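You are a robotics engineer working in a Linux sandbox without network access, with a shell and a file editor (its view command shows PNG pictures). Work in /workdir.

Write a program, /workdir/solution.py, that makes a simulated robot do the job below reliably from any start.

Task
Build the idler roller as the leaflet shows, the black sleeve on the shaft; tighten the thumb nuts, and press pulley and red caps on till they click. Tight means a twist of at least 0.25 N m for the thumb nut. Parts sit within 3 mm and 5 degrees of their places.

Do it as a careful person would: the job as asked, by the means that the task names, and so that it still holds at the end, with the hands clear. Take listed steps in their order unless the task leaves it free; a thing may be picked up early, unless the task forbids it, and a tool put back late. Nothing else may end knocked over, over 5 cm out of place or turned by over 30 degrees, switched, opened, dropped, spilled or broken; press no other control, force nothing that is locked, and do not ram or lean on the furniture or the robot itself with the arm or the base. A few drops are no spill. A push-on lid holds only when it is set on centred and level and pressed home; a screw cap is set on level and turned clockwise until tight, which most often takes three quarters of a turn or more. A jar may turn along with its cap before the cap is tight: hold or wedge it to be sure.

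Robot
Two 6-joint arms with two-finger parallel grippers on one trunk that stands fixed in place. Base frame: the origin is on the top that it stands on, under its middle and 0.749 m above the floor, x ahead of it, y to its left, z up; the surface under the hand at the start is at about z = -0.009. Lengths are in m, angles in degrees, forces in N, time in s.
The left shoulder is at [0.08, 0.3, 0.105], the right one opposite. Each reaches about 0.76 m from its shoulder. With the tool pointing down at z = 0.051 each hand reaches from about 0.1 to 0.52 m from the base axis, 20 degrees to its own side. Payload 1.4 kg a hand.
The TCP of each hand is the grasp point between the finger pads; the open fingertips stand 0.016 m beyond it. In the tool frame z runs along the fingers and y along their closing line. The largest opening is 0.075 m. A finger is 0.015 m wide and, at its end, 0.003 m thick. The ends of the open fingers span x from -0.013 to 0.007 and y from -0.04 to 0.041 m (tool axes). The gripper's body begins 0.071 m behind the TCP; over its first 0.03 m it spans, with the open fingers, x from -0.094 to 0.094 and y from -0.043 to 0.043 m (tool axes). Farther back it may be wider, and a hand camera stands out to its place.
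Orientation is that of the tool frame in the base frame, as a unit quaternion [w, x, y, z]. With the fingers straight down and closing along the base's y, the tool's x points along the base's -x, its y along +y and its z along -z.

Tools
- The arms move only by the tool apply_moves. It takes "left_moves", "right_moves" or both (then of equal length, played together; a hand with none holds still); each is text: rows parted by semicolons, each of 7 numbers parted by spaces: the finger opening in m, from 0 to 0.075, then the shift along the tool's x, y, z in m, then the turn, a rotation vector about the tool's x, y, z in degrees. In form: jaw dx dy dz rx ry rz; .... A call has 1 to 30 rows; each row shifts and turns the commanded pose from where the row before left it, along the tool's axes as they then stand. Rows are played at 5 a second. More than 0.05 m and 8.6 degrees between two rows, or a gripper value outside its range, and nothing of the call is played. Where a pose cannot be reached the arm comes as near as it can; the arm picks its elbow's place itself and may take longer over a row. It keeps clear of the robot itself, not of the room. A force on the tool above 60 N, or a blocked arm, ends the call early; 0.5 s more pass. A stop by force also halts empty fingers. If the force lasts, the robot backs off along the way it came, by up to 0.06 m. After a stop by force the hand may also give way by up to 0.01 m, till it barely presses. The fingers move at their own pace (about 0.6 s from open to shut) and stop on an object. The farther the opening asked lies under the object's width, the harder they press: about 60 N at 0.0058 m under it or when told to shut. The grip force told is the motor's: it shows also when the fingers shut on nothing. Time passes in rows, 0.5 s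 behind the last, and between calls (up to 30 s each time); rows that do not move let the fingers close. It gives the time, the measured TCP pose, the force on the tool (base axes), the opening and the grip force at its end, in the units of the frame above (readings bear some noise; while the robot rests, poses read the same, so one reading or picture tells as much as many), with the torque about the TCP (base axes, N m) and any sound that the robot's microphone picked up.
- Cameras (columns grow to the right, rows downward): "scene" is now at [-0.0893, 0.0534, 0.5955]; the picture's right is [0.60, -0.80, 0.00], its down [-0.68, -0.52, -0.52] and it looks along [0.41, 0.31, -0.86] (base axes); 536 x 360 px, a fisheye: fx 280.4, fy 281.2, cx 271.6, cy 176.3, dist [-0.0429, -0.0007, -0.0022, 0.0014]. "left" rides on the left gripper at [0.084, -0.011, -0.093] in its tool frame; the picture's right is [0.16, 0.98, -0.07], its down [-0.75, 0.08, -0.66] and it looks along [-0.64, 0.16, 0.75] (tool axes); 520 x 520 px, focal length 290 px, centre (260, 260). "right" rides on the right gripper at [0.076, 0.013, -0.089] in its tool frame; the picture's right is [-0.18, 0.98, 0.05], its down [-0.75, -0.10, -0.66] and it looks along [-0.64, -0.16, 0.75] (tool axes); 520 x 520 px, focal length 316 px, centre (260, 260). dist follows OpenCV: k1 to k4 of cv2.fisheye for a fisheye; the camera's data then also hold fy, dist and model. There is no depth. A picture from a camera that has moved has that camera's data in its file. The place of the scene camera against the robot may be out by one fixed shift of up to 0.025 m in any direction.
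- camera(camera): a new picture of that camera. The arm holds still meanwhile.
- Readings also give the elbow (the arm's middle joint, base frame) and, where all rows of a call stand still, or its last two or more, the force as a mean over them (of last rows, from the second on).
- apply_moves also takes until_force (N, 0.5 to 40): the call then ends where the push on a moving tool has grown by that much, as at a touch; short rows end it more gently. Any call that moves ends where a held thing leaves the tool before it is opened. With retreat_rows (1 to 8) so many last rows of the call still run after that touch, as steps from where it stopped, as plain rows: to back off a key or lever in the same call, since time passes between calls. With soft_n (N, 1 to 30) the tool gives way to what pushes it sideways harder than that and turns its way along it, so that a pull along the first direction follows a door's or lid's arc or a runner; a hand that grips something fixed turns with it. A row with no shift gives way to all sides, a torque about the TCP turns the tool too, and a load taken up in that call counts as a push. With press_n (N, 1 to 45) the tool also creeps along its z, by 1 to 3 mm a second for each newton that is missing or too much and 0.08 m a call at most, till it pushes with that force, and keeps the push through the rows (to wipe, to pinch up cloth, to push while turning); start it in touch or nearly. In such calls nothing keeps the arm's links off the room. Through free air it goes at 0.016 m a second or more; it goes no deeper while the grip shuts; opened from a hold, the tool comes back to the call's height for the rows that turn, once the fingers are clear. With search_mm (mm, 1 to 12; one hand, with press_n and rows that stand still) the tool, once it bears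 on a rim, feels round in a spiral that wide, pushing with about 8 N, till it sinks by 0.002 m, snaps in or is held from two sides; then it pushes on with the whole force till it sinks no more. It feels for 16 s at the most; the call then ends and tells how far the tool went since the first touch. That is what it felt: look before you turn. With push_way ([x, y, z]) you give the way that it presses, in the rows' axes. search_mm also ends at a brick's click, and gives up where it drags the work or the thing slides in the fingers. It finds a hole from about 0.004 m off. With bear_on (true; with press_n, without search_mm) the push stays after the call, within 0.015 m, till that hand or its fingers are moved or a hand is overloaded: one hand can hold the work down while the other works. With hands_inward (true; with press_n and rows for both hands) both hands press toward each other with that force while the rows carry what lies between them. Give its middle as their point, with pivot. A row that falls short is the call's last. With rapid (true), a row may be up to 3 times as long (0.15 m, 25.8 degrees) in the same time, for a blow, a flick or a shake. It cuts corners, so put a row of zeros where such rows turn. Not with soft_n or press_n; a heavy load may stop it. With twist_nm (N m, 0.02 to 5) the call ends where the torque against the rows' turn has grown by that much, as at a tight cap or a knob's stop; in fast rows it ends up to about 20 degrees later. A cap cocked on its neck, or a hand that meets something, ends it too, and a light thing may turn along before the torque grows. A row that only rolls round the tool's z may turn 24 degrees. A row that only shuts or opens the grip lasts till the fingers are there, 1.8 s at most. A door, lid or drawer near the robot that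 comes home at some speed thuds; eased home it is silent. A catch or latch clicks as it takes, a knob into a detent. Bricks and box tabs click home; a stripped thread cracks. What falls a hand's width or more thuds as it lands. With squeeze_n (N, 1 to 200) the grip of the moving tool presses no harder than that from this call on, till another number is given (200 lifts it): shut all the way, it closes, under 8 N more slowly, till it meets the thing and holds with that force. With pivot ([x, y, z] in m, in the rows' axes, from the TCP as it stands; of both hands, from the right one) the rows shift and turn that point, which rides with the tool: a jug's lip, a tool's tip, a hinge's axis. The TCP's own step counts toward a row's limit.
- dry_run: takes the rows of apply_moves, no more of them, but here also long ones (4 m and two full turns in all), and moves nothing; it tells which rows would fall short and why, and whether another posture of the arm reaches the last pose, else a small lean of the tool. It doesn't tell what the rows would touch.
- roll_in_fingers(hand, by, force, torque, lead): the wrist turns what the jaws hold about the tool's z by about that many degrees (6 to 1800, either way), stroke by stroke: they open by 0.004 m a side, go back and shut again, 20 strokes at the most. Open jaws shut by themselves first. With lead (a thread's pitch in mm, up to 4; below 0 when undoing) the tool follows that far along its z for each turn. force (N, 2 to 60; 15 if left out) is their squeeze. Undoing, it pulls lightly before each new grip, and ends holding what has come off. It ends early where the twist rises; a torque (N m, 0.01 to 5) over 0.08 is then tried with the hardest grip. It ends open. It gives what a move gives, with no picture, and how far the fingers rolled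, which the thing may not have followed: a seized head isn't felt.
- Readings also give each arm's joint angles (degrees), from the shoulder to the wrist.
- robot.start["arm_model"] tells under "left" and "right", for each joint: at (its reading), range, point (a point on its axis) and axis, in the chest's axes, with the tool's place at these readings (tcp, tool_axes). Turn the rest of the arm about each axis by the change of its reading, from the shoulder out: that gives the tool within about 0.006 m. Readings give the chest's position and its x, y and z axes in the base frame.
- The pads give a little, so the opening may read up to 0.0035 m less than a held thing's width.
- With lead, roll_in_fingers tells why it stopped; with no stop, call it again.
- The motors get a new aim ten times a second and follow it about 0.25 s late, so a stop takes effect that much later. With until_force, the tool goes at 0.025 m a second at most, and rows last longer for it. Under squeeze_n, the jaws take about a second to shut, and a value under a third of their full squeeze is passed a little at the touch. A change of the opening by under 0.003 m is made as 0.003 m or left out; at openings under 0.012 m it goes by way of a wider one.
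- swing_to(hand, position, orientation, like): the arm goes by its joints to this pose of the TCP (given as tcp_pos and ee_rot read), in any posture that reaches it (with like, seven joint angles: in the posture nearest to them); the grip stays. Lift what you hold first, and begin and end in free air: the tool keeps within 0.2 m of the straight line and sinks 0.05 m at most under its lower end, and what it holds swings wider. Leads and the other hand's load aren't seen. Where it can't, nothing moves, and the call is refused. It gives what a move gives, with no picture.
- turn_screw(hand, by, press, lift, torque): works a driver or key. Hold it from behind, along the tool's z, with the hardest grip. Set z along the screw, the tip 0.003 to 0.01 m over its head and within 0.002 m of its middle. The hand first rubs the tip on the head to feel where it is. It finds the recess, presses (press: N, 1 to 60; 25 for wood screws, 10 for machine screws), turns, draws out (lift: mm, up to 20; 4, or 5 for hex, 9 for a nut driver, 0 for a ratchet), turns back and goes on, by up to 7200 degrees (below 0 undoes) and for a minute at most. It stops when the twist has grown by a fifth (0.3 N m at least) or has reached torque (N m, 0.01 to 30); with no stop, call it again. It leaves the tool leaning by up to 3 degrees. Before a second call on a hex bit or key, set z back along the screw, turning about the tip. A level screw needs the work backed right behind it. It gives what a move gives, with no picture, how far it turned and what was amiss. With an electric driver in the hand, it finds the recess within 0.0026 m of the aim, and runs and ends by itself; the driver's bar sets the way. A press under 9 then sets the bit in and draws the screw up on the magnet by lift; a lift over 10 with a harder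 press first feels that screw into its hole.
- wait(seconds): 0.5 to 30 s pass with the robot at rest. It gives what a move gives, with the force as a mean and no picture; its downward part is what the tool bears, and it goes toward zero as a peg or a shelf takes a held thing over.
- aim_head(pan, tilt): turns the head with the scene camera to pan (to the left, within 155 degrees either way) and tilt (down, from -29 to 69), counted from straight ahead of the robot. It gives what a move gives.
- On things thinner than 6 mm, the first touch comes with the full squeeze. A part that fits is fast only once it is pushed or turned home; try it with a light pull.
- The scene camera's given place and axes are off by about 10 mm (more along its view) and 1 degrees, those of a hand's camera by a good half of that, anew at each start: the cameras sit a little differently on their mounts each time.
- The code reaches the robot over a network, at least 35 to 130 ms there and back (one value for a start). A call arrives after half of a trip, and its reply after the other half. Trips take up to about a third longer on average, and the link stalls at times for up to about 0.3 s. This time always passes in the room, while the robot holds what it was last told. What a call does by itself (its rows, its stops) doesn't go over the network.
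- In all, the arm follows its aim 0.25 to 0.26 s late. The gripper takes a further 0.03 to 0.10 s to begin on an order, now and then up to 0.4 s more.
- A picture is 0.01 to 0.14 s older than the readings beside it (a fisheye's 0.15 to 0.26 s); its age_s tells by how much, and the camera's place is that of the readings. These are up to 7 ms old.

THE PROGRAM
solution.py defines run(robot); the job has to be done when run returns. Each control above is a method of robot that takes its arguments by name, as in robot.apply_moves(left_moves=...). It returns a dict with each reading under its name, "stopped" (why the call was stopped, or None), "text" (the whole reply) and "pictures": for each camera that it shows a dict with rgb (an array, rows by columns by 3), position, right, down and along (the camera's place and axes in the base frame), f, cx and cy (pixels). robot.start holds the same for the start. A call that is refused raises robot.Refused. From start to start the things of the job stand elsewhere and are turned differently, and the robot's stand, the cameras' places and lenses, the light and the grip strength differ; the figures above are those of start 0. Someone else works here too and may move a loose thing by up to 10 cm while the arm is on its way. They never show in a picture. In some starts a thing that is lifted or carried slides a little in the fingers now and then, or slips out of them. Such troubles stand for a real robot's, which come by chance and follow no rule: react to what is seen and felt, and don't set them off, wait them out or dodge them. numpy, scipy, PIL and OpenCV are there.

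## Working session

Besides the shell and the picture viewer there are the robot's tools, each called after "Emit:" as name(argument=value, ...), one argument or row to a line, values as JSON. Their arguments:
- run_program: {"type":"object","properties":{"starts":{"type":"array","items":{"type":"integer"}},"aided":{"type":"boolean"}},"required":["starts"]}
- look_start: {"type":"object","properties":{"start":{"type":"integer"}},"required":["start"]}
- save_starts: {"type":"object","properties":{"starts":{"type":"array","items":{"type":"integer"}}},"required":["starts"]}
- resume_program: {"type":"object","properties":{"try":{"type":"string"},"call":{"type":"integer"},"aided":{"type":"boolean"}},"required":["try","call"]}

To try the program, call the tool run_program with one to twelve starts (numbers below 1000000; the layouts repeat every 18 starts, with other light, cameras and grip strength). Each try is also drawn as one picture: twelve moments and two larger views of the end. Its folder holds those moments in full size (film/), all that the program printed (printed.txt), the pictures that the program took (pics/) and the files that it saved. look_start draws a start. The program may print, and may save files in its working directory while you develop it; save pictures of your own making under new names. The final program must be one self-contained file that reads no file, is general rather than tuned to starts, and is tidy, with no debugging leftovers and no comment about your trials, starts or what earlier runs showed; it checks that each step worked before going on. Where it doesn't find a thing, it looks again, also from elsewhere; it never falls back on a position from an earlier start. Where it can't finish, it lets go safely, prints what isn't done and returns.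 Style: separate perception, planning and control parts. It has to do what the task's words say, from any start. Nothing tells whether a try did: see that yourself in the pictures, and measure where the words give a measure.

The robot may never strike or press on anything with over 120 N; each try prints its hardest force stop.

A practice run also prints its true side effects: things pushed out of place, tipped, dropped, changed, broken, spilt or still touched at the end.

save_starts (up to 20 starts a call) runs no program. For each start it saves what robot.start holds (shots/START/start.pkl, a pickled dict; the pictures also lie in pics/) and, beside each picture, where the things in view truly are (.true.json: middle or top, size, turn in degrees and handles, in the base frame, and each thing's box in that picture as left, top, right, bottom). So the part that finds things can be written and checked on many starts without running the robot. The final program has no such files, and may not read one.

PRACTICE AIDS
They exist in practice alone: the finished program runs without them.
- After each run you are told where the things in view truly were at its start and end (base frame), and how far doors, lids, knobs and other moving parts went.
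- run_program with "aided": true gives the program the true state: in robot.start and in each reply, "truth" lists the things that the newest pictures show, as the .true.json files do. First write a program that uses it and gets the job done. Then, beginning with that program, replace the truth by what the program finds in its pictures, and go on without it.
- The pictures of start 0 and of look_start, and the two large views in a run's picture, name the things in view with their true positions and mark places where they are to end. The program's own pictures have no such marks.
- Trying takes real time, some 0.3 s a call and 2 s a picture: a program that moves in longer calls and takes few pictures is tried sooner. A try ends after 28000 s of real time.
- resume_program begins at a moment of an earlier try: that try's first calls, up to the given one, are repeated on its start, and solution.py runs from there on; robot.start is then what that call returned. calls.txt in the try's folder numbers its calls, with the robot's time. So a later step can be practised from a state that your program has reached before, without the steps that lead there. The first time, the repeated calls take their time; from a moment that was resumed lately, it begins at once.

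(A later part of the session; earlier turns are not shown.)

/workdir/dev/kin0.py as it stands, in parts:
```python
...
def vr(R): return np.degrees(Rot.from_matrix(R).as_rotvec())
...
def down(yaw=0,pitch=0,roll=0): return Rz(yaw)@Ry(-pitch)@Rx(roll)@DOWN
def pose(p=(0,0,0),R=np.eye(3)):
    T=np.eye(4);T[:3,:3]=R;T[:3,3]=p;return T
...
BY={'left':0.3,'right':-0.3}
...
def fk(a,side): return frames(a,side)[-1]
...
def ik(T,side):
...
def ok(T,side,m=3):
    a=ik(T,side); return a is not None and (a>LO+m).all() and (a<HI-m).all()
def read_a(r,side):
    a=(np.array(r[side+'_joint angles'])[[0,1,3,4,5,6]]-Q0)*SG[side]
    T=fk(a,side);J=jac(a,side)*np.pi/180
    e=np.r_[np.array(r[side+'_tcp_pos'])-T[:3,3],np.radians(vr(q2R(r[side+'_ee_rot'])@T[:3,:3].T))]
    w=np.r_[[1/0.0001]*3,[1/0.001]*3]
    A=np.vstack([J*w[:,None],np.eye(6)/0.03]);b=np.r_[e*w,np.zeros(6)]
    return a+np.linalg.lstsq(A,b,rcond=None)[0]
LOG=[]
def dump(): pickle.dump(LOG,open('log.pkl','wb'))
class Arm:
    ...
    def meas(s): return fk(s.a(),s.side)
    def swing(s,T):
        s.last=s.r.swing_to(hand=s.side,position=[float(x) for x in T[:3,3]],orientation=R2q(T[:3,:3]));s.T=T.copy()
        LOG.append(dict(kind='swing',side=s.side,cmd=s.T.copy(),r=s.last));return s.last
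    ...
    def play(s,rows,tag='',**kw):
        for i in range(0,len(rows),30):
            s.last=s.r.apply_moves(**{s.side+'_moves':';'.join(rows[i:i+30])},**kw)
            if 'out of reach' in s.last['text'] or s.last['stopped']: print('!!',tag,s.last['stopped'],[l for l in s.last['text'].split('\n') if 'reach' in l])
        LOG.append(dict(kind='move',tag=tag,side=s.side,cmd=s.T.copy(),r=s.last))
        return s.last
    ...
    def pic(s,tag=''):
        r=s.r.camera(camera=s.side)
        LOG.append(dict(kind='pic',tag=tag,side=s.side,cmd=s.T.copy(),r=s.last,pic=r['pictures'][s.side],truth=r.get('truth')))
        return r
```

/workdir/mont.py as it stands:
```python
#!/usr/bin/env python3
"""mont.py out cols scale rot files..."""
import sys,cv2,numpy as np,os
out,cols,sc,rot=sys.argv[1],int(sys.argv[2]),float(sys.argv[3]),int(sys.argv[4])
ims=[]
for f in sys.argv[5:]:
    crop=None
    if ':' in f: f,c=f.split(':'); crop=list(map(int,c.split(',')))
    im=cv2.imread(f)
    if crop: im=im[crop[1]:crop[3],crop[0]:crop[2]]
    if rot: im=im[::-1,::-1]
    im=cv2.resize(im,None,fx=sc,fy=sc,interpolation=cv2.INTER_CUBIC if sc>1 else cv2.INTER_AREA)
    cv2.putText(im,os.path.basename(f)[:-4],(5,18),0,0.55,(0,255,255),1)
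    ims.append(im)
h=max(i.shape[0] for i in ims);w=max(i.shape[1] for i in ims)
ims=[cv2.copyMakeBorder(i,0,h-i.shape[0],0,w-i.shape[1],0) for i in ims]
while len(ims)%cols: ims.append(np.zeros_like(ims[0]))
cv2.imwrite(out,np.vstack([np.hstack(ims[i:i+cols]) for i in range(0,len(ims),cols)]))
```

Emit:
run_program(
  starts=[8,3,13,4],
  aided=true,
)

```text
start 8: the program crashed; ended at 157 s after 157 calls; force stops 0; side effects: none; picture: runs/006_start8/film.png
truly, at the start (base frame, m): bearing bed middle [0.3, 0.084, 0.025], turned -90.0 degrees; bearing shell middle [0.231, 0.367, 0.007], turned -153.0 degrees; bearing shell middle [0.259, 0.305, 0.007], turned -6.0 degrees; idler shaft middle [0.393, 0.401, 0.015], turned 5.0 degrees; roller sleeve middle [0.322, 0.443, 0.019], turned -175.0 degrees; bearing cap middle [0.39, -0.19, 0.012], turned 44.0 degrees; bearing cap middle [0.377, -0.274, 0.012], turned -126.0 degrees; belt pulley middle [0.329, 0.336, 0.019], turned 5.0 degrees; nipple cap middle [0.352, -0.316, 0.006], turned -104.0 degrees; thumb nut middle [0.328, -0.148, 0.01], turned 164.0 degrees; thumb nut middle [0.296, -0.209, 0.01], turned 166.0 degrees; nipple cap middle [0.378, -0.336, 0.006], turned 92.0 degrees; thumb nut middle [0.281, -0.265, 0.01], turned -167.0 degrees; thumb nut middle [0.264, -0.339, 0.01], turned -18.0 degrees; idler cap tray middle [0.338, -0.268, 0.003], turned -106.0 degrees; idler shaft tray middle [0.311, 0.393, 0.008], turned -85.0 degrees
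truly, at the end (base frame, m): bearing bed middle [0.3, 0.084, 0.025], turned -90.0 degrees; bearing shell middle [0.233, 0.471, 0.007], turned 95.0 degrees; bearing shell middle [0.238, 0.415, 0.007], turned 95.0 degrees; bearing shell middle [0.231, 0.367, 0.007], turned -153.0 degrees; bearing shell middle [0.259, 0.305, 0.007], turned -6.0 degrees; idler shaft middle [0.393, 0.401, 0.015], turned 5.0 degrees; roller sleeve middle [0.322, 0.443, 0.019], turned -175.0 degrees; belt pulley middle [0.329, 0.336, 0.019], turned 5.0 degrees; thumb nut middle [0.264, -0.339, 0.01], turned -18.0 degrees; idler roller leaflet middle [0.58, 0.078, 0.129], turned -92.0 degrees; idler shaft tray middle [0.311, 0.393, 0.008], turned -85.0 degrees; idler cap tray middle [0.338, -0.268, 0.003], turned -106.0 degrees
ow 11: the arm would meet the robot's body; short by 0.003 m and 6.0 degrees)"]
!!  None ["left hand out of reach, approached as far as the arm can: row 8 (row 8: the arm would meet the robot's body; short by 0.002 m and 6.0 degrees)"]
!!  None ["left hand out of reach, approached as far as the arm can: row 9 (row 9: the arm would meet the robot's body; short by 0.001 m and 3.0 degrees)"]
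!!  None ['left hand out of reach, approached as far as the arm can: row 2 (row 2: joint 4 at its end (1 is at the shoulder); short by 0.003 m and 0.0 degrees)']
!!  None ["left hand out of reach, approached as far as the arm can: row 8 (row 8: the arm would meet the robot's body; short by 0.002 m and 6.0 degrees)"]
!!  None ["left hand out of reach, approached as far as the arm can: row 1 (row 1: the arm would meet the robot's body; short by 0.002 m and 6.0 degrees)"]
!!  None ['left hand out of reach, approached as far as the arm can: row 1 (row 1: joint 6 at its end (1 is at the shoulder); short by 0.003 m and 7.0 degrees)']
!!  None ["left hand out of reach, approached as far as the arm can: row 10 (row 10: the arm would meet the robot's body; short by 0.007 m and 4.0 degrees)"]
!!  None ["left hand out of reach, approached as far as the arm can: row 1 (row 1: the arm would meet the robot's body; short by 0.003 m and 6.0 degrees)"]
!!  None ["left hand out of reach, approached as far as the arm can: row 5 (row 5: the arm would meet the robot's body; short by 0.001 m and 6.0 degrees)"]
!!  None ['left hand out of reach, approached as far as the arm can: row 2 (row 2: joint 4 at its end (1 is at the shoulder); short by 0.013 m and 0.0 degrees)']
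!!  None ['left hand out of reach, approached as far as the arm can: row 1 (row 1: joint 4 at its end (1 is at the shoulder); short by 0.018 m and 2.0 degrees)']
!!  None ['right hand out of reach, approached as far as the arm can: row 8 (row 8: joint 4 at its end (1 is at the shoulder); short by 0.003 m and 3.0 degrees)']
187.3690264225006 Mon Jan  4 21:33:47 2027
Traceback (most recent call last):
  File "solution.py", line 123, in run
    A.go(fk(a0+amp*rng.normal(size=6)*5,side),hold=2);A.pic('bedsmall')
            ~~^~~~~~~~~~~~~~~~~~~~~~~~~
TypeError: unsupported operand type(s) for +: 'NoneType' and 'float'

start 3: the program crashed; ended at 150 s after 157 calls; force stops 0; side effects: none; picture: runs/006_start3/film.png
truly, at the start (base frame, m): bearing bed middle [0.276, 0.097, 0.026], turned -83.0 degrees; bearing shell middle [0.227, 0.342, 0.009], turned -143.0 degrees; bearing shell middle [0.236, 0.299, 0.009], turned 33.0 degrees; idler shaft middle [0.374, 0.372, 0.016], turned -3.0 degrees; roller sleeve middle [0.312, 0.421, 0.021], turned 177.0 degrees; bearing cap middle [0.357, -0.149, 0.014], turned -35.0 degrees; bearing cap middle [0.365, -0.218, 0.014], turned 114.0 degrees; belt pulley middle [0.304, 0.319, 0.021], turned -3.0 degrees; nipple cap middle [0.351, -0.29, 0.009], turned -134.0 degrees; thumb nut middle [0.241, -0.15, 0.012], turned -171.0 degrees; thumb nut middle [0.261, -0.209, 0.012], turned -86.0 degrees; nipple cap middle [0.429, -0.268, 0.009], turned 6.0 degrees; thumb nut middle [0.269, -0.272, 0.012], turned -3.0 degrees; thumb nut middle [0.254, -0.35, 0.012], turned -164.0 degrees; idler cap tray middle [0.324, -0.246, 0.006], turned -81.0 degrees; idler shaft tray middle [0.295, 0.375, 0.01],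 turned -93.0 degrees
truly, at the end (base frame, m): bearing bed middle [0.276, 0.097, 0.026], turned -83.0 degrees; bearing shell middle [0.232, 0.46, 0.009], turned 87.0 degrees; bearing shell middle [0.229, 0.406, 0.009], turned 87.0 degrees; bearing shell middle [0.227, 0.342, 0.009], turned -143.0 degrees; bearing shell middle [0.236, 0.299, 0.009], turned 33.0 degrees; idler shaft middle [0.374, 0.372, 0.016], turned -3.0 degrees; roller sleeve middle [0.312, 0.421, 0.021], turned 177.0 degrees; belt pulley middle [0.304, 0.319, 0.021], turned -3.0 degrees; thumb nut middle [0.254, -0.35, 0.012], turned -164.0 degrees; idler shaft tray middle [0.295, 0.375, 0.01], turned -93.0 degrees; idler roller leaflet middle [0.568, 0.094, 0.131], turned -86.0 degrees; idler cap tray middle [0.324, -0.246, 0.006], turned -81.0 degrees
w 4 (row 4: the arm would meet the robot's body; short by 0.029 m and 3.0 degrees)"]
!!  None ["left hand out of reach, approached as far as the arm can: row 6 (row 6: the arm would meet the robot's body; short by 0.001 m and 4.0 degrees)"]
!!  None ["left hand out of reach, approached as far as the arm can: row 5 (row 5: the arm would meet the robot's body; short by 0.001 m and 6.0 degrees)"]
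!!  None ["left hand out of reach, approached as far as the arm can: row 2 (row 2: the arm would meet the robot's body; short by 0.003 m and 3.0 degrees)"]
!!  None ["left hand out of reach, approached as far as the arm can: row 2 (row 2: the arm would meet the robot's body; short by 0.002 m and 5.0 degrees)"]
!!  None ["left hand out of reach, approached as far as the arm can: row 11 (row 11: the arm would meet the robot's body; short by 0.001 m and 6.0 degrees)"]
!!  None ["left hand out of reach, approached as far as the arm can: row 8 (row 8: the arm would meet the robot's body; short by 0.005 m and 2.0 degrees)"]
!!  None ["left hand out of reach, approached as far as the arm can: row 1 (row 1: the arm would meet the robot's body; short by 0.003 m and 6.0 degrees)"]
!!  None ["left hand out of reach, approached as far as the arm can: row 2 (row 2: the arm would meet the robot's body; short by 0.001 m and 6.0 degrees)"]
!!  None ['left hand out of reach, approached as far as the arm can: row 5 (row 5: joint 4 at its end (1 is at the shoulder); short by 0.003 m and 3.0 degrees)']
!!  None ['left hand out of reach, approached as far as the arm can: row 1 (row 1: joint 4 at its end (1 is at the shoulder); short by 0.009 m and 0.0 degrees)']
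!!  None ['left hand out of reach, approached as far as the arm can: row 1 (row 1: joint 4 at its end (1 is at the shoulder); short by 0.021 m and 2.0 degrees)']
!!  None ['right hand out of reach, approached as far as the arm can: row 7 (row 7: joint 4 at its end (1 is at the shoulder); short by 0.003 m and 7.0 degrees)']
173.87504887580872 Mon Jan  4 21:34:11 2027
Traceback (most recent call last):
  File "solution.py", line 123, in run
    A.go(fk(a0+amp*rng.normal(size=6)*5,side),hold=2);A.pic('bedsmall')
            ~~^~~~~~~~~~~~~~~~~~~~~~~~~
TypeError: unsupported operand type(s) for +: 'NoneType' and 'float'

start 13: the program crashed; ended at 126 s after 153 calls; force stops 0; side effects: none; picture: runs/006_start13/film.png
truly, at the start (base frame, m): bearing bed middle [0.306, 0.054, 0.023], turned -99.0 degrees; bearing shell middle [0.323, 0.412, 0.005], turned 77.0 degrees; bearing shell middle [0.31, 0.358, 0.005], turned 77.0 degrees; bearing shell middle [0.291, 0.314, 0.005], turned 1.0 degrees; bearing shell middle [0.301, 0.241, 0.005], turned 45.0 degrees; idler shaft middle [0.452, 0.298, 0.012], turned -13.0 degrees; roller sleeve middle [0.397, 0.359, 0.017], turned -13.0 degrees; bearing cap middle [0.329, -0.202, 0.01], turned -83.0 degrees; bearing cap middle [0.348, -0.27, 0.01], turned 31.0 degrees; belt pulley middle [0.372, 0.256, 0.017], turned -13.0 degrees; nipple cap middle [0.324, -0.352, 0.004], turned -51.0 degrees; thumb nut middle [0.232, -0.19, 0.007], turned -7.0 degrees; thumb nut middle [0.23, -0.249, 0.007], turned 32.0 degrees; nipple cap middle [0.363, -0.329, 0.004], turned 64.0 degrees; thumb nut middle [0.223, -0.304, 0.007], turned -37.0 degrees; thumb nut middle [0.231, -0.37, 0.007], turned 8.0 degrees
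truly, at the end (base frame, m): bearing bed middle [0.306, 0.054, 0.023], turned -99.0 degrees; bearing shell middle [0.323, 0.412, 0.005], turned 77.0 degrees; bearing shell middle [0.31, 0.358, 0.005], turned 77.0 degrees; bearing shell middle [0.291, 0.314, 0.005], turned 1.0 degrees; bearing shell middle [0.301, 0.241, 0.005], turned 45.0 degrees; idler shaft middle [0.452, 0.298, 0.012], turned -13.0 degrees; roller sleeve middle [0.397, 0.359, 0.017], turned -13.0 degrees; bearing cap middle [0.348, -0.27, 0.01], turned 31.0 degrees; belt pulley middle [0.372, 0.256, 0.017], turned -13.0 degrees; thumb nut middle [0.232, -0.19, 0.007], turned -7.0 degrees; thumb nut middle [0.231, -0.37, 0.007], turned 8.0 degrees; idler shaft tray middle [0.372, 0.315, 0.006], turned -103.0 degrees; idler roller leaflet middle [0.596, 0.008, 0.127], turned -98.0 degrees; idler cap tray middle [0.296, -0.283, 0.001], turned -95.0 degrees
w 8 (row 8: the arm would meet the robot's body; short by 0.002 m and 7.0 degrees)"]
!!  None ["left hand out of reach, approached as far as the arm can: row 6 (row 6: the arm would meet the robot's body; short by 0.006 m and 5.0 degrees)"]
!!  None ["left hand out of reach, approached as far as the arm can: row 1 (row 1: the arm would meet the robot's body; short by 0.003 m and 6.0 degrees)"]
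!!  None ["left hand out of reach, approached as far as the arm can: row 3 (row 3: the arm would meet the robot's body; short by 0.002 m and 6.0 degrees)"]
!!  None ["left hand out of reach, approached as far as the arm can: row 1 (row 1: the arm would meet the robot's body; short by 0.002 m and 7.0 degrees)"]
!!  None ["left hand out of reach, approached as far as the arm can: row 3 (row 3: the arm would meet the robot's body; short by 0.007 m and 6.0 degrees)"]
!!  None ["left hand out of reach, approached as far as the arm can: row 4 (row 4: the arm would meet the robot's body; short by 0.003 m and 6.0 degrees)"]
!!  None ['left hand out of reach, approached as far as the arm can: row 6 (row 6: joint 4 at its end (1 is at the shoulder); short by 0.003 m and 7.0 degrees)']
!!  None ["left hand out of reach, approached as far as the arm can: row 2 (row 2: the arm would meet the robot's body; short by 0.007 m and 7.0 degrees)"]
!!  None ["left hand out of reach, approached as far as the arm can: row 1 (row 1: the arm would meet the robot's body; short by 0.003 m and 6.0 degrees)"]
!!  None ['left hand out of reach, approached as far as the arm can: row 1 (row 1: joint 4 at its end (1 is at the shoulder); short by 0.003 m and 0.0 degrees)']
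!!  None ['left hand out of reach, approached as far as the arm can: row 1 (row 1: joint 4 at its end (1 is at the shoulder); short by 0.026 m and 2.0 degrees)']
!!  None ['right hand out of reach, approached as far as the arm can: row 14 (row 14: joint 4 at its end (1 is at the shoulder); short by 0.003 m and 3.0 degrees)']
154.58544754981995 Mon Jan  4 21:33:49 2027
Traceback (most recent call last):
  File "solution.py", line 123, in run
    A.go(fk(a0+amp*rng.normal(size=6)*5,side),hold=2);A.pic('bedsmall')
            ~~^~~~~~~~~~~~~~~~~~~~~~~~~
TypeError: unsupported operand type(s) for +: 'NoneType' and 'float'

start 4: the program crashed; ended at 141 s after 153 calls; force stops 0; side effects: none; picture: runs/006_start4/film.png
truly, at the start (base frame, m): bearing bed middle [0.328, 0.081, 0.028], turned -95.0 degrees; bearing shell middle [0.285, 0.381, 0.008], turned 92.0 degrees; bearing shell middle [0.282, 0.33, 0.009], turned 114.0 degrees; bearing shell middle [0.271, 0.269, 0.009], turned 67.0 degrees; idler shaft middle [0.448, 0.357, 0.016], turned -178.0 degrees; roller sleeve middle [0.375, 0.405, 0.021], turned -178.0 degrees; bearing cap middle [0.378, -0.202, 0.014], turned 43.0 degrees; bearing cap middle [0.353, -0.271, 0.014], turned -150.0 degrees; belt pulley middle [0.376, 0.292, 0.021], turned 2.0 degrees; nipple cap middle [0.327, -0.334, 0.007], turned -38.0 degrees; thumb nut middle [0.268, -0.171, 0.011], turned 73.0 degrees; thumb nut middle [0.274, -0.232, 0.011], turned 124.0 degrees; nipple cap middle [0.41, -0.33, 0.007], turned -151.0 degrees; thumb nut middle [0.267, -0.299, 0.011], turned 73.0 degrees; thumb nut middle [0.256, -0.363, 0.011], turned -113.0 degrees; idler shaft tray middle [0.36, 0.353, 0.009],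 turned -88.0 degrees
truly, at the end (base frame, m): bearing bed middle [0.328, 0.081, 0.028], turned -95.0 degrees; bearing shell middle [0.284, 0.44, 0.008], turned 92.0 degrees; bearing shell middle [0.285, 0.381, 0.008], turned 92.0 degrees; bearing shell middle [0.282, 0.33, 0.009], turned 114.0 degrees; bearing shell middle [0.271, 0.269, 0.009], turned 67.0 degrees; idler shaft middle [0.448, 0.357, 0.016], turned -178.0 degrees; roller sleeve middle [0.375, 0.405, 0.021], turned -178.0 degrees; bearing cap middle [0.353, -0.271, 0.014], turned -150.0 degrees; belt pulley middle [0.376, 0.292, 0.021], turned 2.0 degrees; thumb nut middle [0.267, -0.299, 0.011], turned 73.0 degrees; thumb nut middle [0.256, -0.363, 0.011], turned -113.0 degrees; idler shaft tray middle [0.36, 0.353, 0.009], turned -88.0 degrees; idler roller leaflet middle [0.6, 0.089, 0.129], turned -103.0 degrees; idler cap tray middle [0.318, -0.283, 0.004], turned -95.0 degrees
 is at the shoulder); short by 0.029 m and 3.0 degrees)']
!!  None ["left hand out of reach, approached as far as the arm can: row 2 (row 2: the arm would meet the robot's body; short by 0.003 m and 6.0 degrees)"]
!!  None ['left hand out of reach, approached as far as the arm can: row 2 (row 2: joint 6 at its end (1 is at the shoulder); short by 0.002 m and 7.0 degrees)']
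!!  None ['left hand out of reach, approached as far as the arm can: row 1 (row 1: joint 6 at its end (1 is at the shoulder); short by 0.002 m and 3.0 degrees)']
!!  None ['left hand out of reach, approached as far as the arm can: row 2 (row 2: joint 4 at its end (1 is at the shoulder); short by 0.005 m and 0.0 degrees)']
!!  None ["left hand out of reach, approached as far as the arm can: row 8 (row 8: the arm would meet the robot's body; short by 0.003 m and 6.0 degrees)"]
!!  None ["left hand out of reach, approached as far as the arm can: row 6 (row 6: the arm would meet the robot's body; short by 0.003 m and 7.0 degrees)"]
!!  None ['left hand out of reach, approached as far as the arm can: row 1 (row 1: joint 4 at its end (1 is at the shoulder); short by 0.005 m and 3.0 degrees)']
!!  None ['left hand out of reach, approached as far as the arm can: row 2 (row 2: joint 4, 6 at its end (1 is at the shoulder); short by 0.002 m and 3.0 degrees)']
!!  None ['left hand out of reach, approached as far as the arm can: row 1 (row 1: joint 4, 6 at its end (1 is at the shoulder); short by 0.008 m and 0.0 degrees)']
!!  None ["left hand out of reach, approached as far as the arm can: row 7 (row 7: the arm would meet the robot's body; short by 0.002 m and 6.0 degrees)"]
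!!  None ['left hand out of reach, approached as far as the arm can: row 1 (row 1: joint 4 at its end (1 is at the shoulder); short by 0.015 m and 1.0 degrees)']
!!  None ['right hand out of reach, approached as far as the arm can: row 9 (row 9: joint 4 at its end (1 is at the shoulder); short by 0.004 m and 7.0 degrees)']
170.5542013645172 Mon Jan  4 21:33:47 2027
Traceback (most recent call last):
  File "solution.py", line 123, in run
    A.go(fk(a0+amp*rng.normal(size=6)*5,side),hold=2);A.pic('bedsmall')
            ~~^~~~~~~~~~~~~~~~~~~~~~~~~
TypeError: unsupported operand type(s) for +: 'NoneType' and 'float'
```

```bash
cd /workdir; python3 - <<'E'
exec(open('dev/kin0.py').read())
np.set_printoptions(precision=1,suppress=True,linewidth=200,floatmode='fixed',sign=' ')
for st in (8,3,13,4):
  L=pickle.load(open(f'runs/006_start{st}/log.pkl','rb'))
  for i,e in enumerate(L):
    if e['kind']=='move' and "robot's body" in e['r']['text']:
        s=e['side'];print(st,i,s,read_a(e['r'],s),e['r'][s+'_tcp_pos'])
L=pickle.load(open(f'runs/006_start8/log.pkl','rb'))
for i,e in enumerate(L[:60]):
    if e['kind']=='move':
        s=e['side'];print(i,s,read_a(e['r'],s),ik(e['cmd'],s),'reach' in e['r']['text'])
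E
cd runs/006_start8/pics; /workdir/mont.py /workdir/v/a.png 8 0.38 1 $(ls *.png | tail -n +4 | head -64)
```

```text
8 40 left [ 52.6 -44.9  45.6 -12.4  -4.4 110.8] [0.1894, 0.3807, 0.1202]
8 44 left [ 46.9 -43.4  45.6 -12.5  -1.9 116.8] [0.1938, 0.3774, 0.1156]
8 73 left [ 53.6 -28.9  37.2  -7.1  -1.3  51.7] [0.1569, 0.3669, 0.1212]
8 74 left [ 43.4 -30.8  43.3 -17.1  -5.0   2.0] [0.1527, 0.3656, 0.095]
8 76 left [ 32.9 -36.9  44.2 -14.3   9.7  52.9] [0.1605, 0.3573, 0.0992]
8 80 left [ 70.9 -19.4  43.7  -9.4  -5.4  68.4] [0.1473, 0.3798, 0.0843]
8 86 left [ 73.0 -19.9  43.8 -26.1 -11.9 -27.4] [0.1172, 0.4375, 0.0666]
8 88 left [ 73.0 -19.9  43.9 -26.2 -11.5 -26.8] [0.1163, 0.4378, 0.0659]
8 101 left [101.7 -35.0  40.4  -9.5  -9.0 -42.0] [0.0361, 0.4001, 0.1136]
8 102 left [101.7 -35.0  40.4  -9.3  -9.0 -42.8] [0.0358, 0.3998, 0.1136]
8 104 left [103.9 -41.5  42.3 -10.6  -7.4 -24.6] [0.0408, 0.3906, 0.1147]
3 38 left [ 56.8 -35.7  45.9 -13.3  -5.2 116.4] [0.1877, 0.3957, 0.1005]
3 44 left [ 56.5 -35.9  45.9 -13.3  -5.4 116.6] [0.1883, 0.395, 0.1012]
3 73 left [ 64.6 -21.5  41.6 -11.6  -2.0  50.6] [0.1434, 0.3832, 0.0905]
3 74 left [ 60.2 -21.7  44.1 -16.8  -3.4  22.5] [0.1367, 0.3805, 0.0784]
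3 76 left [ 54.4 -24.1  44.3 -15.3   3.0  50.0] [0.1467, 0.378, 0.0793]
3 78 left [ 63.4 -16.1  44.4 -15.2  -0.7  42.8] [0.1357, 0.38, 0.0692]
3 80 left [ 64.3 -18.6  44.4 -15.1  -1.1  47.1] [0.1389, 0.3829, 0.0727]
3 86 left [ 62.1 -23.4  45.9 -33.0 -12.3 -24.7] [0.1546, 0.4413, 0.0652]
3 101 left [ 75.1 -24.5  38.5  -6.9   1.0 -15.5] [0.0692, 0.3922, 0.1112]
3 102 left [ 75.2 -24.5  38.6  -6.8   0.7 -17.0] [0.0688, 0.3917, 0.1108]
3 104 left [ 75.0 -25.5  38.8  -6.9   0.8 -14.4] [0.0703, 0.3895, 0.1112]
13 36 left [ 49.3 -46.0  45.6 -11.6  -3.8 110.1] [0.1898, 0.3713, 0.1213]
13 40 left [ 42.9 -44.1  45.7 -11.9  -1.7 116.9] [0.1959, 0.3666, 0.1159]
13 73 left [ 80.6 -33.5  55.9 -30.7 -21.8  20.9] [0.1542, 0.4013, 0.0612]
13 74 left [ 76.3 -35.0  57.5 -33.3 -22.2   8.4] [0.155, 0.398, 0.0534]
13 76 left [ 72.9 -40.7  58.5 -33.3 -17.1  29.0] [0.1626, 0.3972, 0.0587]
13 78 left [ 73.0 -40.6  58.5 -33.3 -16.9  29.5] [0.1624, 0.3975, 0.0585]
13 80 left [ 73.0 -40.6  58.5 -33.3 -16.9  29.5] [0.1624, 0.3975, 0.0585]
13 81 left [ 57.7 -31.2  51.7 -39.8 -13.7   4.1] [0.1868, 0.4213, 0.0652]
13 82 left [ 57.7 -31.2  51.7 -39.8 -13.7   4.1] [0.1869, 0.4214, 0.0653]
13 86 left [ 62.9 -38.7  54.8 -27.5  -2.4 105.2] [0.1793, 0.4247, 0.0694]
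13 89 left [ 61.8 -44.8  49.8 -17.3  -1.8  75.9] [0.1607, 0.3864, 0.0949]
13 90 left [ 61.3 -44.9  49.9 -17.3  -1.6  75.8] [0.1609, 0.3855, 0.0948]
13 92 left [ 56.6 -43.6  49.8 -15.0   1.8  89.1] [0.161, 0.3825, 0.0906]
13 94 left [ 56.6 -43.6  49.8 -15.0   1.8  89.5] [0.161, 0.3828, 0.0906]
13 97 left [ 54.8 -44.9  42.1  -6.3   2.7  81.5] [0.1512, 0.3672, 0.1238]
13 98 left [ 51.7 -44.8  42.4  -9.5   3.5  67.3] [0.1517, 0.3674, 0.1217]
13 102 left [ 52.3 -41.5  42.0  -4.3   6.1  97.8] [0.1491, 0.3738, 0.1175]
13 104 left [ 52.3 -41.4  42.0  -4.3   6.0  97.7] [0.1494, 0.3734, 0.1175]
4 28 left [ 42.1 -55.0  44.7  -8.3 -15.0 111.5] [0.205, 0.32, 0.1524]
4 36 left [ 57.2 -53.3  44.6  -4.4 -23.7 109.8] [0.204, 0.3301, 0.1582]
4 46 left [ 62.0 -53.0  46.3  -2.9 -26.4 109.8] [0.2025, 0.331, 0.1528]
4 56 left [ 58.2 -48.5  46.1  -4.2 -28.6 110.2] [0.2127, 0.3262, 0.1532]
4 74 left [ 44.1 -49.9  48.5 -12.8 -26.5 112.3] [0.229, 0.3098, 0.1468]
4 82 left [ 65.7 -31.5  43.0 -19.8 -30.5 -11.4] [0.181, 0.3808, 0.1143]
4 86 left [ 69.2 -39.8  46.3 -10.6 -14.1  78.5] [0.1757, 0.3723, 0.115]
4 104 left [ 12.4 -34.8  46.3 -13.6  -3.3 108.9] [0.2121, 0.281, 0.0949]
2 left [ 59.5 -10.9  11.8 -16.2   0.9   0.9] [ 60.0 -10.0  10.0 -15.0   0.0   0.0] False
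4 right [-60.0 -10.7  11.8 -16.2  -0.7  -0.3] [-60.0 -10.0  10.0 -15.0  -0.0  -0.0] False
8 left [ 59.5 -10.9  11.6 -15.8   0.6   0.8] [ 60.0 -10.0  10.0 -15.0   0.0   0.0] False
10 left [ 59.5 -10.9  11.6 -15.8   0.5   0.8] [ 60.0 -10.0  10.0 -15.0   0.0   0.0] False
12 left [ 59.6 -10.9  11.6 -15.9   0.4   0.6] [ 60.0 -10.0  10.0 -15.0   0.0   0.0] False
14 left [ 59.6 -10.9  11.6 -15.9   0.4   0.6] [ 60.0 -10.0  10.0 -15.0   0.0   0.0] False
16 left [ 59.6 -10.9  11.6 -15.9   0.3   0.5] [ 60.0 -10.0  10.0 -15.0   0.0   0.0] False
18 left [ 10.6 -25.8  27.3  -3.2  16.5 112.8] [-47.2  23.2  -6.8  -8.2  -7.0 -80.7] True
20 left [ 14.3 -24.9  27.3  -2.9  15.2 113.4] [-67.2  14.8  -0.2 -10.6  22.6 -48.1] True
22 left [ 12.0 -24.8  27.3  -2.9  15.7 116.3] [-50.5   3.9  10.3 -24.0   2.6 -50.3] True
24 left [ 12.0 -24.6  27.2  -2.9  15.9 116.8] [-47.7  -3.5  26.1 -43.9  -1.2 -37.9] True
26 left [ 12.0 -24.6  27.3  -2.9  16.1 116.8] [-27.6  21.2 -11.0  -5.5 -22.9 -50.4] True
28 left [ 14.1 -23.8  27.2  -2.8  15.8 117.0] [-38.7  15.1 -10.1  -7.4  -6.1 -22.9] True
30 left [ 14.8 -22.3  27.1  -2.7  15.7 117.0] [-48.3  -5.5  19.3 -33.1   7.3  -0.2] True
32 left [ 37.2 -44.7  45.3 -15.4   5.1 105.9] [-38.4  14.0   3.2 -25.0  -4.0   3.0] False
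34 left [ 37.2 -37.8  41.7 -11.8   4.0 116.3] [-42.0  11.7   3.4 -23.2   3.9  19.4] False
36 left [ 37.1 -37.9  41.7 -11.8   4.0 117.1] [-34.8  12.5   2.1 -20.8  -4.2  25.5] True
38 left [ 37.4 -38.0  41.7 -11.8   4.0 117.2] [-38.8  -6.8  20.7 -32.8   2.3  40.7] True
40 left [ 52.6 -44.9  45.6 -12.4  -4.4 110.8] [-24.2  10.2   7.7 -22.3 -14.8  42.4] True
42 left [ 46.6 -42.9  45.6 -12.5  -2.0 116.6] [-37.3  -0.9  22.0 -35.7   6.5  65.3] True
44 left [ 46.9 -43.4  45.6 -12.5  -1.9 116.8] [-26.5   1.8  21.3 -33.1  -7.7  70.6] True
46 left [ 48.0 -13.4  27.5 -11.9  -4.8  53.3] [-39.1  22.4  -9.1 -13.2  -0.0  18.1] False
48 left [ 46.6 -12.0  26.9  -8.3  -4.4  54.2] [-39.6  22.9  -9.5 -10.1   2.6  20.3] False
50 left [ 44.0 -11.6  26.8 -10.1  -6.3  59.3] [-41.3  22.4  -8.1 -11.2  -1.2  24.5] False
52 left [ 44.3 -11.7  26.7  -9.5  -1.9  55.0] [-40.4  21.4  -7.7 -13.1   4.0  18.7] False
54 left [ 46.8 -11.8  24.6 -11.5  -1.1  54.9] [-39.7  21.8 -10.8 -15.8   1.3  20.1] False
56 left [ 47.7 -13.9  27.9 -10.2  -1.5  52.0] [-37.8  21.2  -6.6 -13.8   3.1  16.6] False
58 left [ 46.1 -13.0  27.8 -11.9  -5.6  49.7] [-39.8  22.7  -7.6 -12.9  -1.2  13.4] False
```

View /workdir/v/a.png

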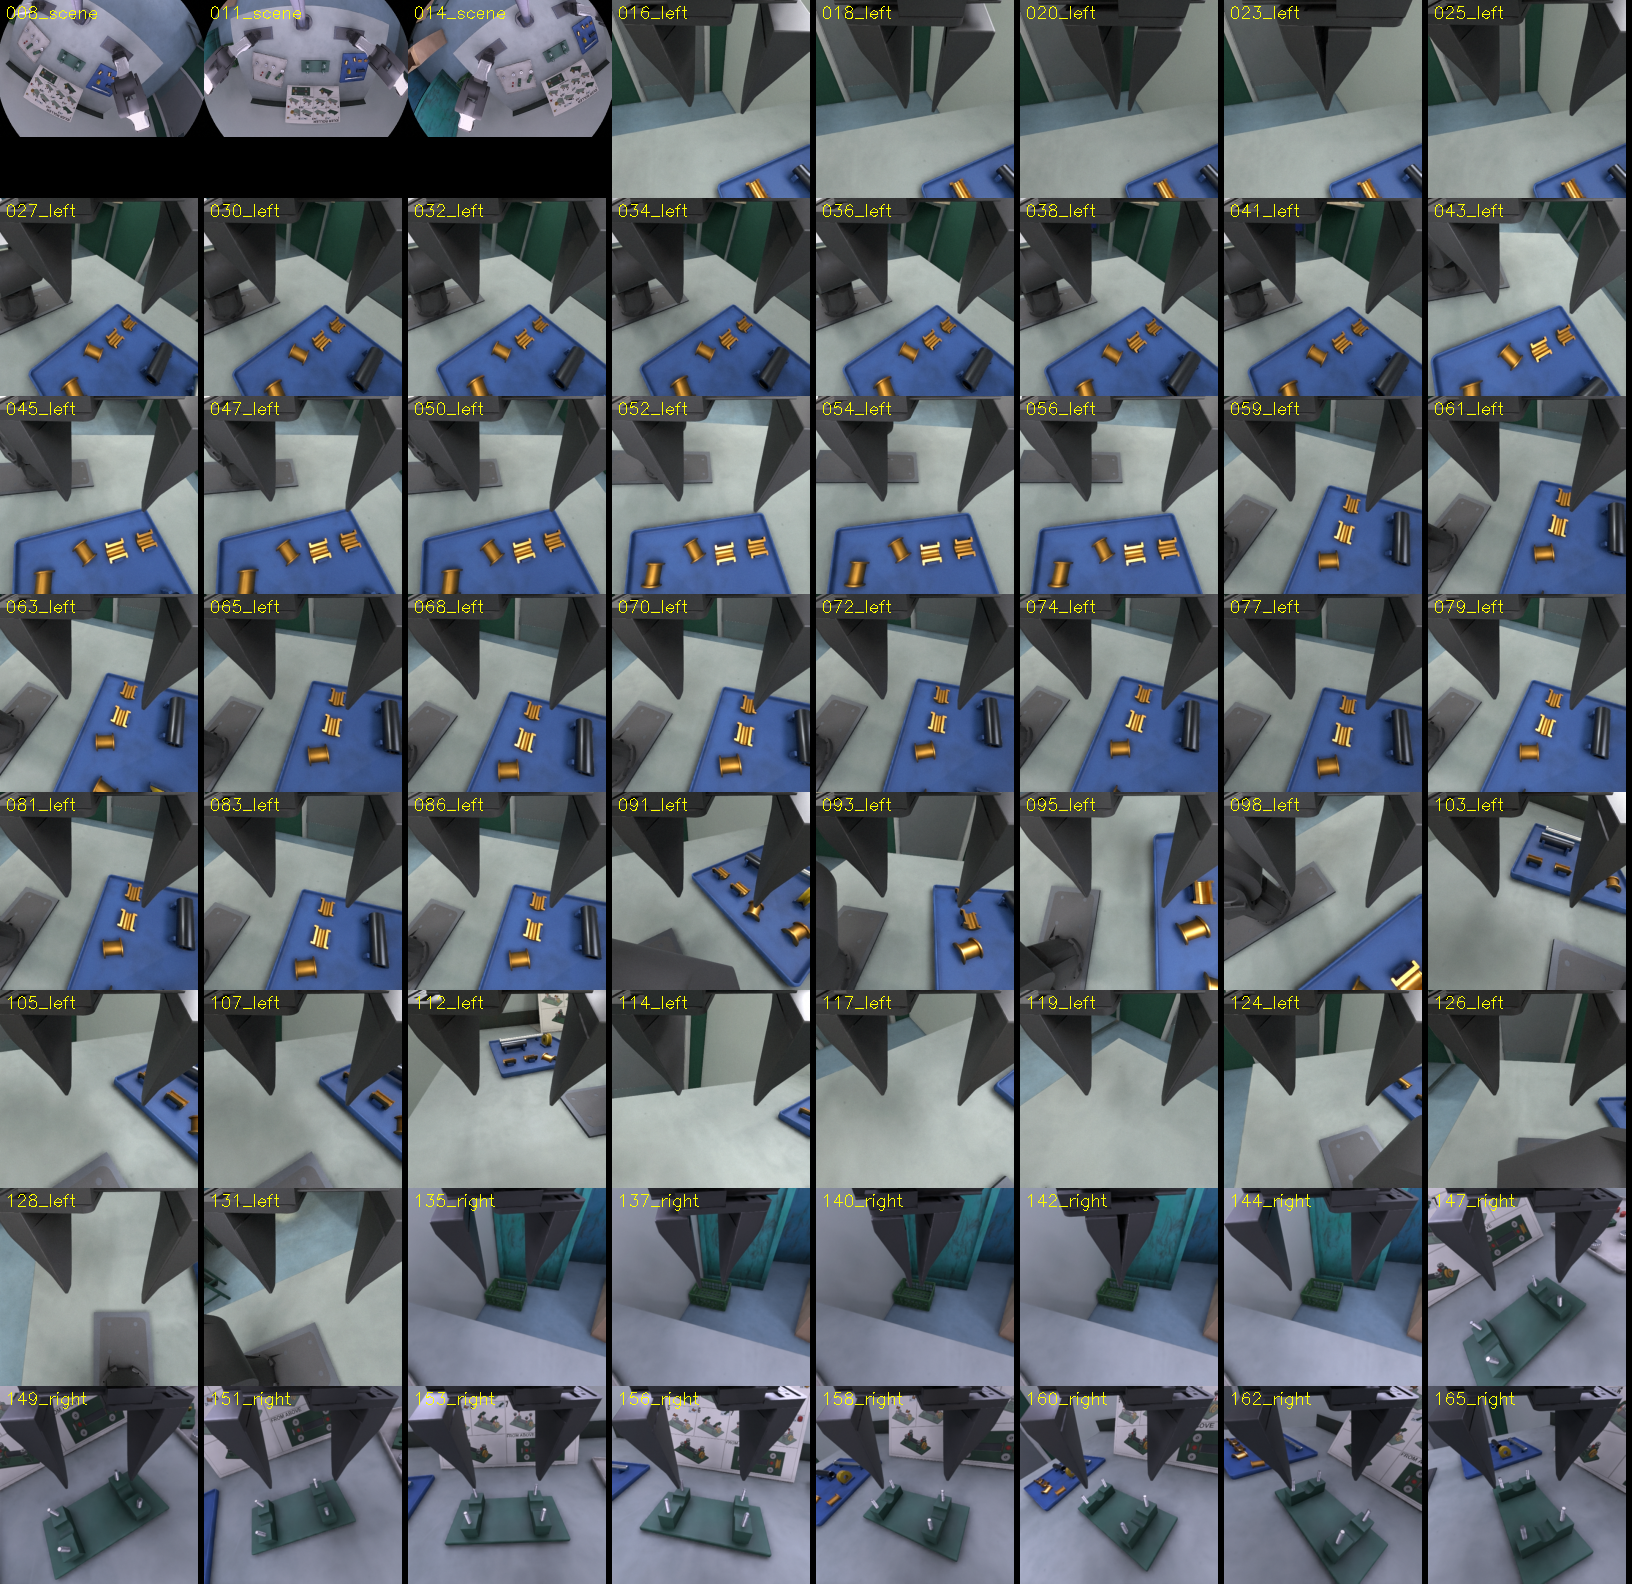

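```bash
cd /workdir; cat >> dev/kin0.py <<'E'
    def goj(s,T,jaw=None,hold=0,tag=''):
        a0=ik(s.T,s.side);a1=ik(T,s.side)
        n=1
        while True:
            Ts=[fk(a0+(a1-a0)*k/n,s.side) for k in range(n+1)]
            if all(np.linalg.norm(A[:3,3]-B[:3,3])<0.04 and np.linalg.norm(vr(A[:3,:3].T@B[:3,:3]))<8.3 for A,B in zip(Ts,Ts[1:])): break
            n+=1
        rows=[]
        for X in Ts[1:]+[Ts[-1]]*hold: rows+=s.rows(X,jaw,n=1)
        r=s.play(rows,tag)
        if 'out of reach' in r['text']: s.swing(s.meas())
        return r
E
cat dev/kin0.py > solution.py; cat >> solution.py <<'E'
def thing(robot,name):
    return [t for t in robot.start['truth'] if t['name']==name]
def run(robot):
    t0=time.time()
    LOG.append(dict(kind='start',r=robot.start))
    rng=np.random.default_rng(0)
    bed=np.array(thing(robot,'bearing bed')[0]['centre'])
    arms={s:Arm(robot,s) for s in ('left','right')}
    def park(A):
        sg=1 if A.side=='left' else -1
        A.goj(fk([60*sg,-10,10,-15,0,0],A.side))
    def view(A,c,yaw,pitch,roll,dist,aim=22):
        R=down(yaw,pitch,roll)
        d=np.array([-np.sin(np.radians(aim)),0,np.cos(np.radians(aim))])
        return pose(np.array(c)-R@(np.array([0.08,0,-0.09])+d*dist),R)
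    try:
        for A in arms.values():
            A.swing(pose([0.33,BY[A.side],0.13],down(0,10))); park(A)
        for side,A in arms.items():
            az=np.degrees(np.arctan2(bed[1]-BY[side],bed[0]-0.06))
            n=0
            yaws=np.linspace(-85,85,16)
            for y in yaws:
                for k in range(50):
                    T=view(A,bed,az+y,rng.uniform(-20,25),rng.uniform(-25,25),rng.uniform(0.17,0.24))
                    if ok(T,side) and T[2,3]>0.085 and T[0,3]<0.42:
                        A.goj(T,hold=3);A.pic('bed');break
            T=view(A,bed,az*0.5,10,0,0.19);A.goj(T,hold=3);a0=ik(T,side);A.pic('bedsmall')
            amp=np.array([.2,.3,.3,.4,.4,.7])
            for k in range(14):
                A.goj(fk(a0+amp*rng.uniform(-1,1,size=6)*7,side),hold=2);A.pic('bedsmall')
            names=['belt pulley','idler shaft','roller sleeve','bearing shell'] if side=='left' else ['bearing cap','thumb nut','nipple cap']
            for nm in names:
                c=np.array(thing(robot,nm)[0]['centre'])
                A.goj(pose(A.T[:3,3]*[1,1,0]+[0,0,0.10],down(0,15)))
                A.goj(pose([c[0],c[1],0.10],down(0,15)))
                for y,pt,d in ((-70,10,0.155),(0,25,0.16),(0,-10,0.15),(70,0,0.15)):
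                    T=view(A,c,y,pt,0,d,aim=25)
                    T[2,3]=max(T[2,3],0.068 if side=='left' else 0.054)
                    if ok(T,side): A.goj(T,hold=2);A.pic(nm)
            A.goj(pose(A.T[:3,3]*[1,1,0]+[0,0,0.11],down(0,15)))
            park(A)
    finally:
        dump(); print(time.time()-t0)
E
```

```text
(no output)
```

Emit:
run_program(
  starts=[8,3,13],
  aided=true,
)

```text
start 8: the program ran to its end; ended at 237 s after 201 calls; force stops 0; side effects: none; picture: runs/007_start8/film.png
truly, at the start (base frame, m): bearing bed middle [0.3, 0.084, 0.025], turned -90.0 degrees; bearing shell middle [0.231, 0.367, 0.007], turned -153.0 degrees; bearing shell middle [0.259, 0.305, 0.007], turned -6.0 degrees; idler shaft middle [0.393, 0.401, 0.015], turned 5.0 degrees; roller sleeve middle [0.322, 0.443, 0.019], turned -175.0 degrees; bearing cap middle [0.39, -0.19, 0.012], turned 44.0 degrees; bearing cap middle [0.377, -0.274, 0.012], turned -126.0 degrees; belt pulley middle [0.329, 0.336, 0.019], turned 5.0 degrees; nipple cap middle [0.352, -0.316, 0.006], turned -104.0 degrees; thumb nut middle [0.328, -0.148, 0.01], turned 164.0 degrees; thumb nut middle [0.296, -0.209, 0.01], turned 166.0 degrees; nipple cap middle [0.378, -0.336, 0.006], turned 92.0 degrees; thumb nut middle [0.281, -0.265, 0.01], turned -167.0 degrees; thumb nut middle [0.264, -0.339, 0.01], turned -18.0 degrees; idler cap tray middle [0.338, -0.268, 0.003], turned -106.0 degrees; idler shaft tray middle [0.311, 0.393, 0.008], turned -85.0 degrees
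truly, at the end (base frame, m): bearing bed middle [0.3, 0.084, 0.025], turned -90.0 degrees; bearing shell middle [0.233, 0.471, 0.007], turned 95.0 degrees; bearing shell middle [0.238, 0.415, 0.007], turned 95.0 degrees; bearing shell middle [0.231, 0.367, 0.007], turned -153.0 degrees; bearing shell middle [0.259, 0.305, 0.007], turned -6.0 degrees; idler shaft middle [0.393, 0.401, 0.015], turned 5.0 degrees; roller sleeve middle [0.322, 0.443, 0.019], turned -175.0 degrees; bearing cap middle [0.39, -0.19, 0.012], turned 44.0 degrees; bearing cap middle [0.377, -0.274, 0.012], turned -126.0 degrees; belt pulley middle [0.329, 0.336, 0.019], turned 5.0 degrees; thumb nut middle [0.328, -0.148, 0.01], turned 164.0 degrees; thumb nut middle [0.296, -0.209, 0.01], turned 166.0 degrees; thumb nut middle [0.281, -0.265, 0.01], turned -167.0 degrees; thumb nut middle [0.264, -0.339, 0.01], turned -18.0 degrees; idler shaft tray middle [0.311, 0.393, 0.008], turned -85.0 degrees; idler cap tray middle [0.338, -0.268, 0.003], turned -106.0 degrees
!!  None ["left hand out of reach, approached as far as the arm can: row 9 (row 9: the arm would meet the robot's body; short by 0.001 m and 7.0 degrees)"]
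252.89176869392395

start 3: the program ran to its end; ended at 229 s after 203 calls; force stops 0; side effects: none; picture: runs/007_start3/film.png
truly, at the start (base frame, m): bearing bed middle [0.276, 0.097, 0.026], turned -83.0 degrees; bearing shell middle [0.227, 0.342, 0.009], turned -143.0 degrees; bearing shell middle [0.236, 0.299, 0.009], turned 33.0 degrees; idler shaft middle [0.374, 0.372, 0.016], turned -3.0 degrees; roller sleeve middle [0.312, 0.421, 0.021], turned 177.0 degrees; bearing cap middle [0.357, -0.149, 0.014], turned -35.0 degrees; bearing cap middle [0.365, -0.218, 0.014], turned 114.0 degrees; belt pulley middle [0.304, 0.319, 0.021], turned -3.0 degrees; nipple cap middle [0.351, -0.29, 0.009], turned -134.0 degrees; thumb nut middle [0.241, -0.15, 0.012], turned -171.0 degrees; thumb nut middle [0.261, -0.209, 0.012], turned -86.0 degrees; nipple cap middle [0.429, -0.268, 0.009], turned 6.0 degrees; thumb nut middle [0.269, -0.272, 0.012], turned -3.0 degrees; thumb nut middle [0.254, -0.35, 0.012], turned -164.0 degrees; idler cap tray middle [0.324, -0.246, 0.006], turned -81.0 degrees; idler shaft tray middle [0.295, 0.375, 0.01], turned -93.0 degrees
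truly, at the end (base frame, m): bearing bed middle [0.276, 0.097, 0.026], turned -83.0 degrees; bearing shell middle [0.232, 0.46, 0.009], turned 87.0 degrees; bearing shell middle [0.229, 0.406, 0.009], turned 87.0 degrees; bearing shell middle [0.227, 0.342, 0.009], turned -143.0 degrees; bearing shell middle [0.236, 0.299, 0.009], turned 33.0 degrees; idler shaft middle [0.374, 0.372, 0.016], turned -3.0 degrees; roller sleeve middle [0.312, 0.421, 0.021], turned 177.0 degrees; bearing cap middle [0.357, -0.149, 0.014], turned -35.0 degrees; bearing cap middle [0.365, -0.218, 0.014], turned 114.0 degrees; belt pulley middle [0.304, 0.319, 0.021], turned -3.0 degrees; thumb nut middle [0.241, -0.15, 0.012], turned -171.0 degrees; thumb nut middle [0.261, -0.209, 0.012], turned -86.0 degrees; thumb nut middle [0.269, -0.272, 0.012], turned -3.0 degrees; thumb nut middle [0.254, -0.35, 0.012], turned -164.0 degrees; idler shaft tray middle [0.295, 0.375, 0.01], turned -93.0 degrees; idler cap tray middle [0.324, -0.246, 0.006], turned -81.0 degrees
!!  None ["left hand out of reach, approached as far as the arm can: row 8 (row 8: the arm would meet the robot's body; short by 0.0 m and 8.0 degrees)"]
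250.60377740859985

start 13: the program ran to its end; ended at 216 s after 198 calls; force stops 0; side effects: none; picture: runs/007_start13/film.png
truly, at the start (base frame, m): bearing bed middle [0.306, 0.054, 0.023], turned -99.0 degrees; bearing shell middle [0.323, 0.412, 0.005], turned 77.0 degrees; bearing shell middle [0.31, 0.358, 0.005], turned 77.0 degrees; bearing shell middle [0.291, 0.314, 0.005], turned 1.0 degrees; bearing shell middle [0.301, 0.241, 0.005], turned 45.0 degrees; idler shaft middle [0.452, 0.298, 0.012], turned -13.0 degrees; roller sleeve middle [0.397, 0.359, 0.017], turned -13.0 degrees; bearing cap middle [0.329, -0.202, 0.01], turned -83.0 degrees; bearing cap middle [0.348, -0.27, 0.01], turned 31.0 degrees; belt pulley middle [0.372, 0.256, 0.017], turned -13.0 degrees; nipple cap middle [0.324, -0.352, 0.004], turned -51.0 degrees; thumb nut middle [0.232, -0.19, 0.007], turned -7.0 degrees; thumb nut middle [0.23, -0.249, 0.007], turned 32.0 degrees; nipple cap middle [0.363, -0.329, 0.004], turned 64.0 degrees; thumb nut middle [0.223, -0.304, 0.007], turned -37.0 degrees; thumb nut middle [0.231, -0.37, 0.007], turned 8.0 degrees
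truly, at the end (base frame, m): bearing bed middle [0.306, 0.054, 0.023], turned -99.0 degrees; bearing shell middle [0.323, 0.412, 0.005], turned 77.0 degrees; bearing shell middle [0.31, 0.358, 0.005], turned 77.0 degrees; bearing shell middle [0.291, 0.314, 0.005], turned 1.0 degrees; bearing shell middle [0.301, 0.241, 0.005], turned 45.0 degrees; idler shaft middle [0.452, 0.298, 0.012], turned -13.0 degrees; roller sleeve middle [0.397, 0.359, 0.017], turned -13.0 degrees; bearing cap middle [0.329, -0.202, 0.01], turned -83.0 degrees; bearing cap middle [0.348, -0.27, 0.01], turned 31.0 degrees; belt pulley middle [0.372, 0.256, 0.017], turned -13.0 degrees; thumb nut middle [0.232, -0.19, 0.007], turned -7.0 degrees; thumb nut middle [0.23, -0.249, 0.007], turned 32.0 degrees; thumb nut middle [0.223, -0.304, 0.007], turned -37.0 degrees; thumb nut middle [0.231, -0.37, 0.007], turned 8.0 degrees; idler cap tray middle [0.296, -0.283, 0.001], turned -95.0 degrees; idler shaft tray middle [0.372, 0.315, 0.006], turned -103.0 degrees
237.71379017829895
```

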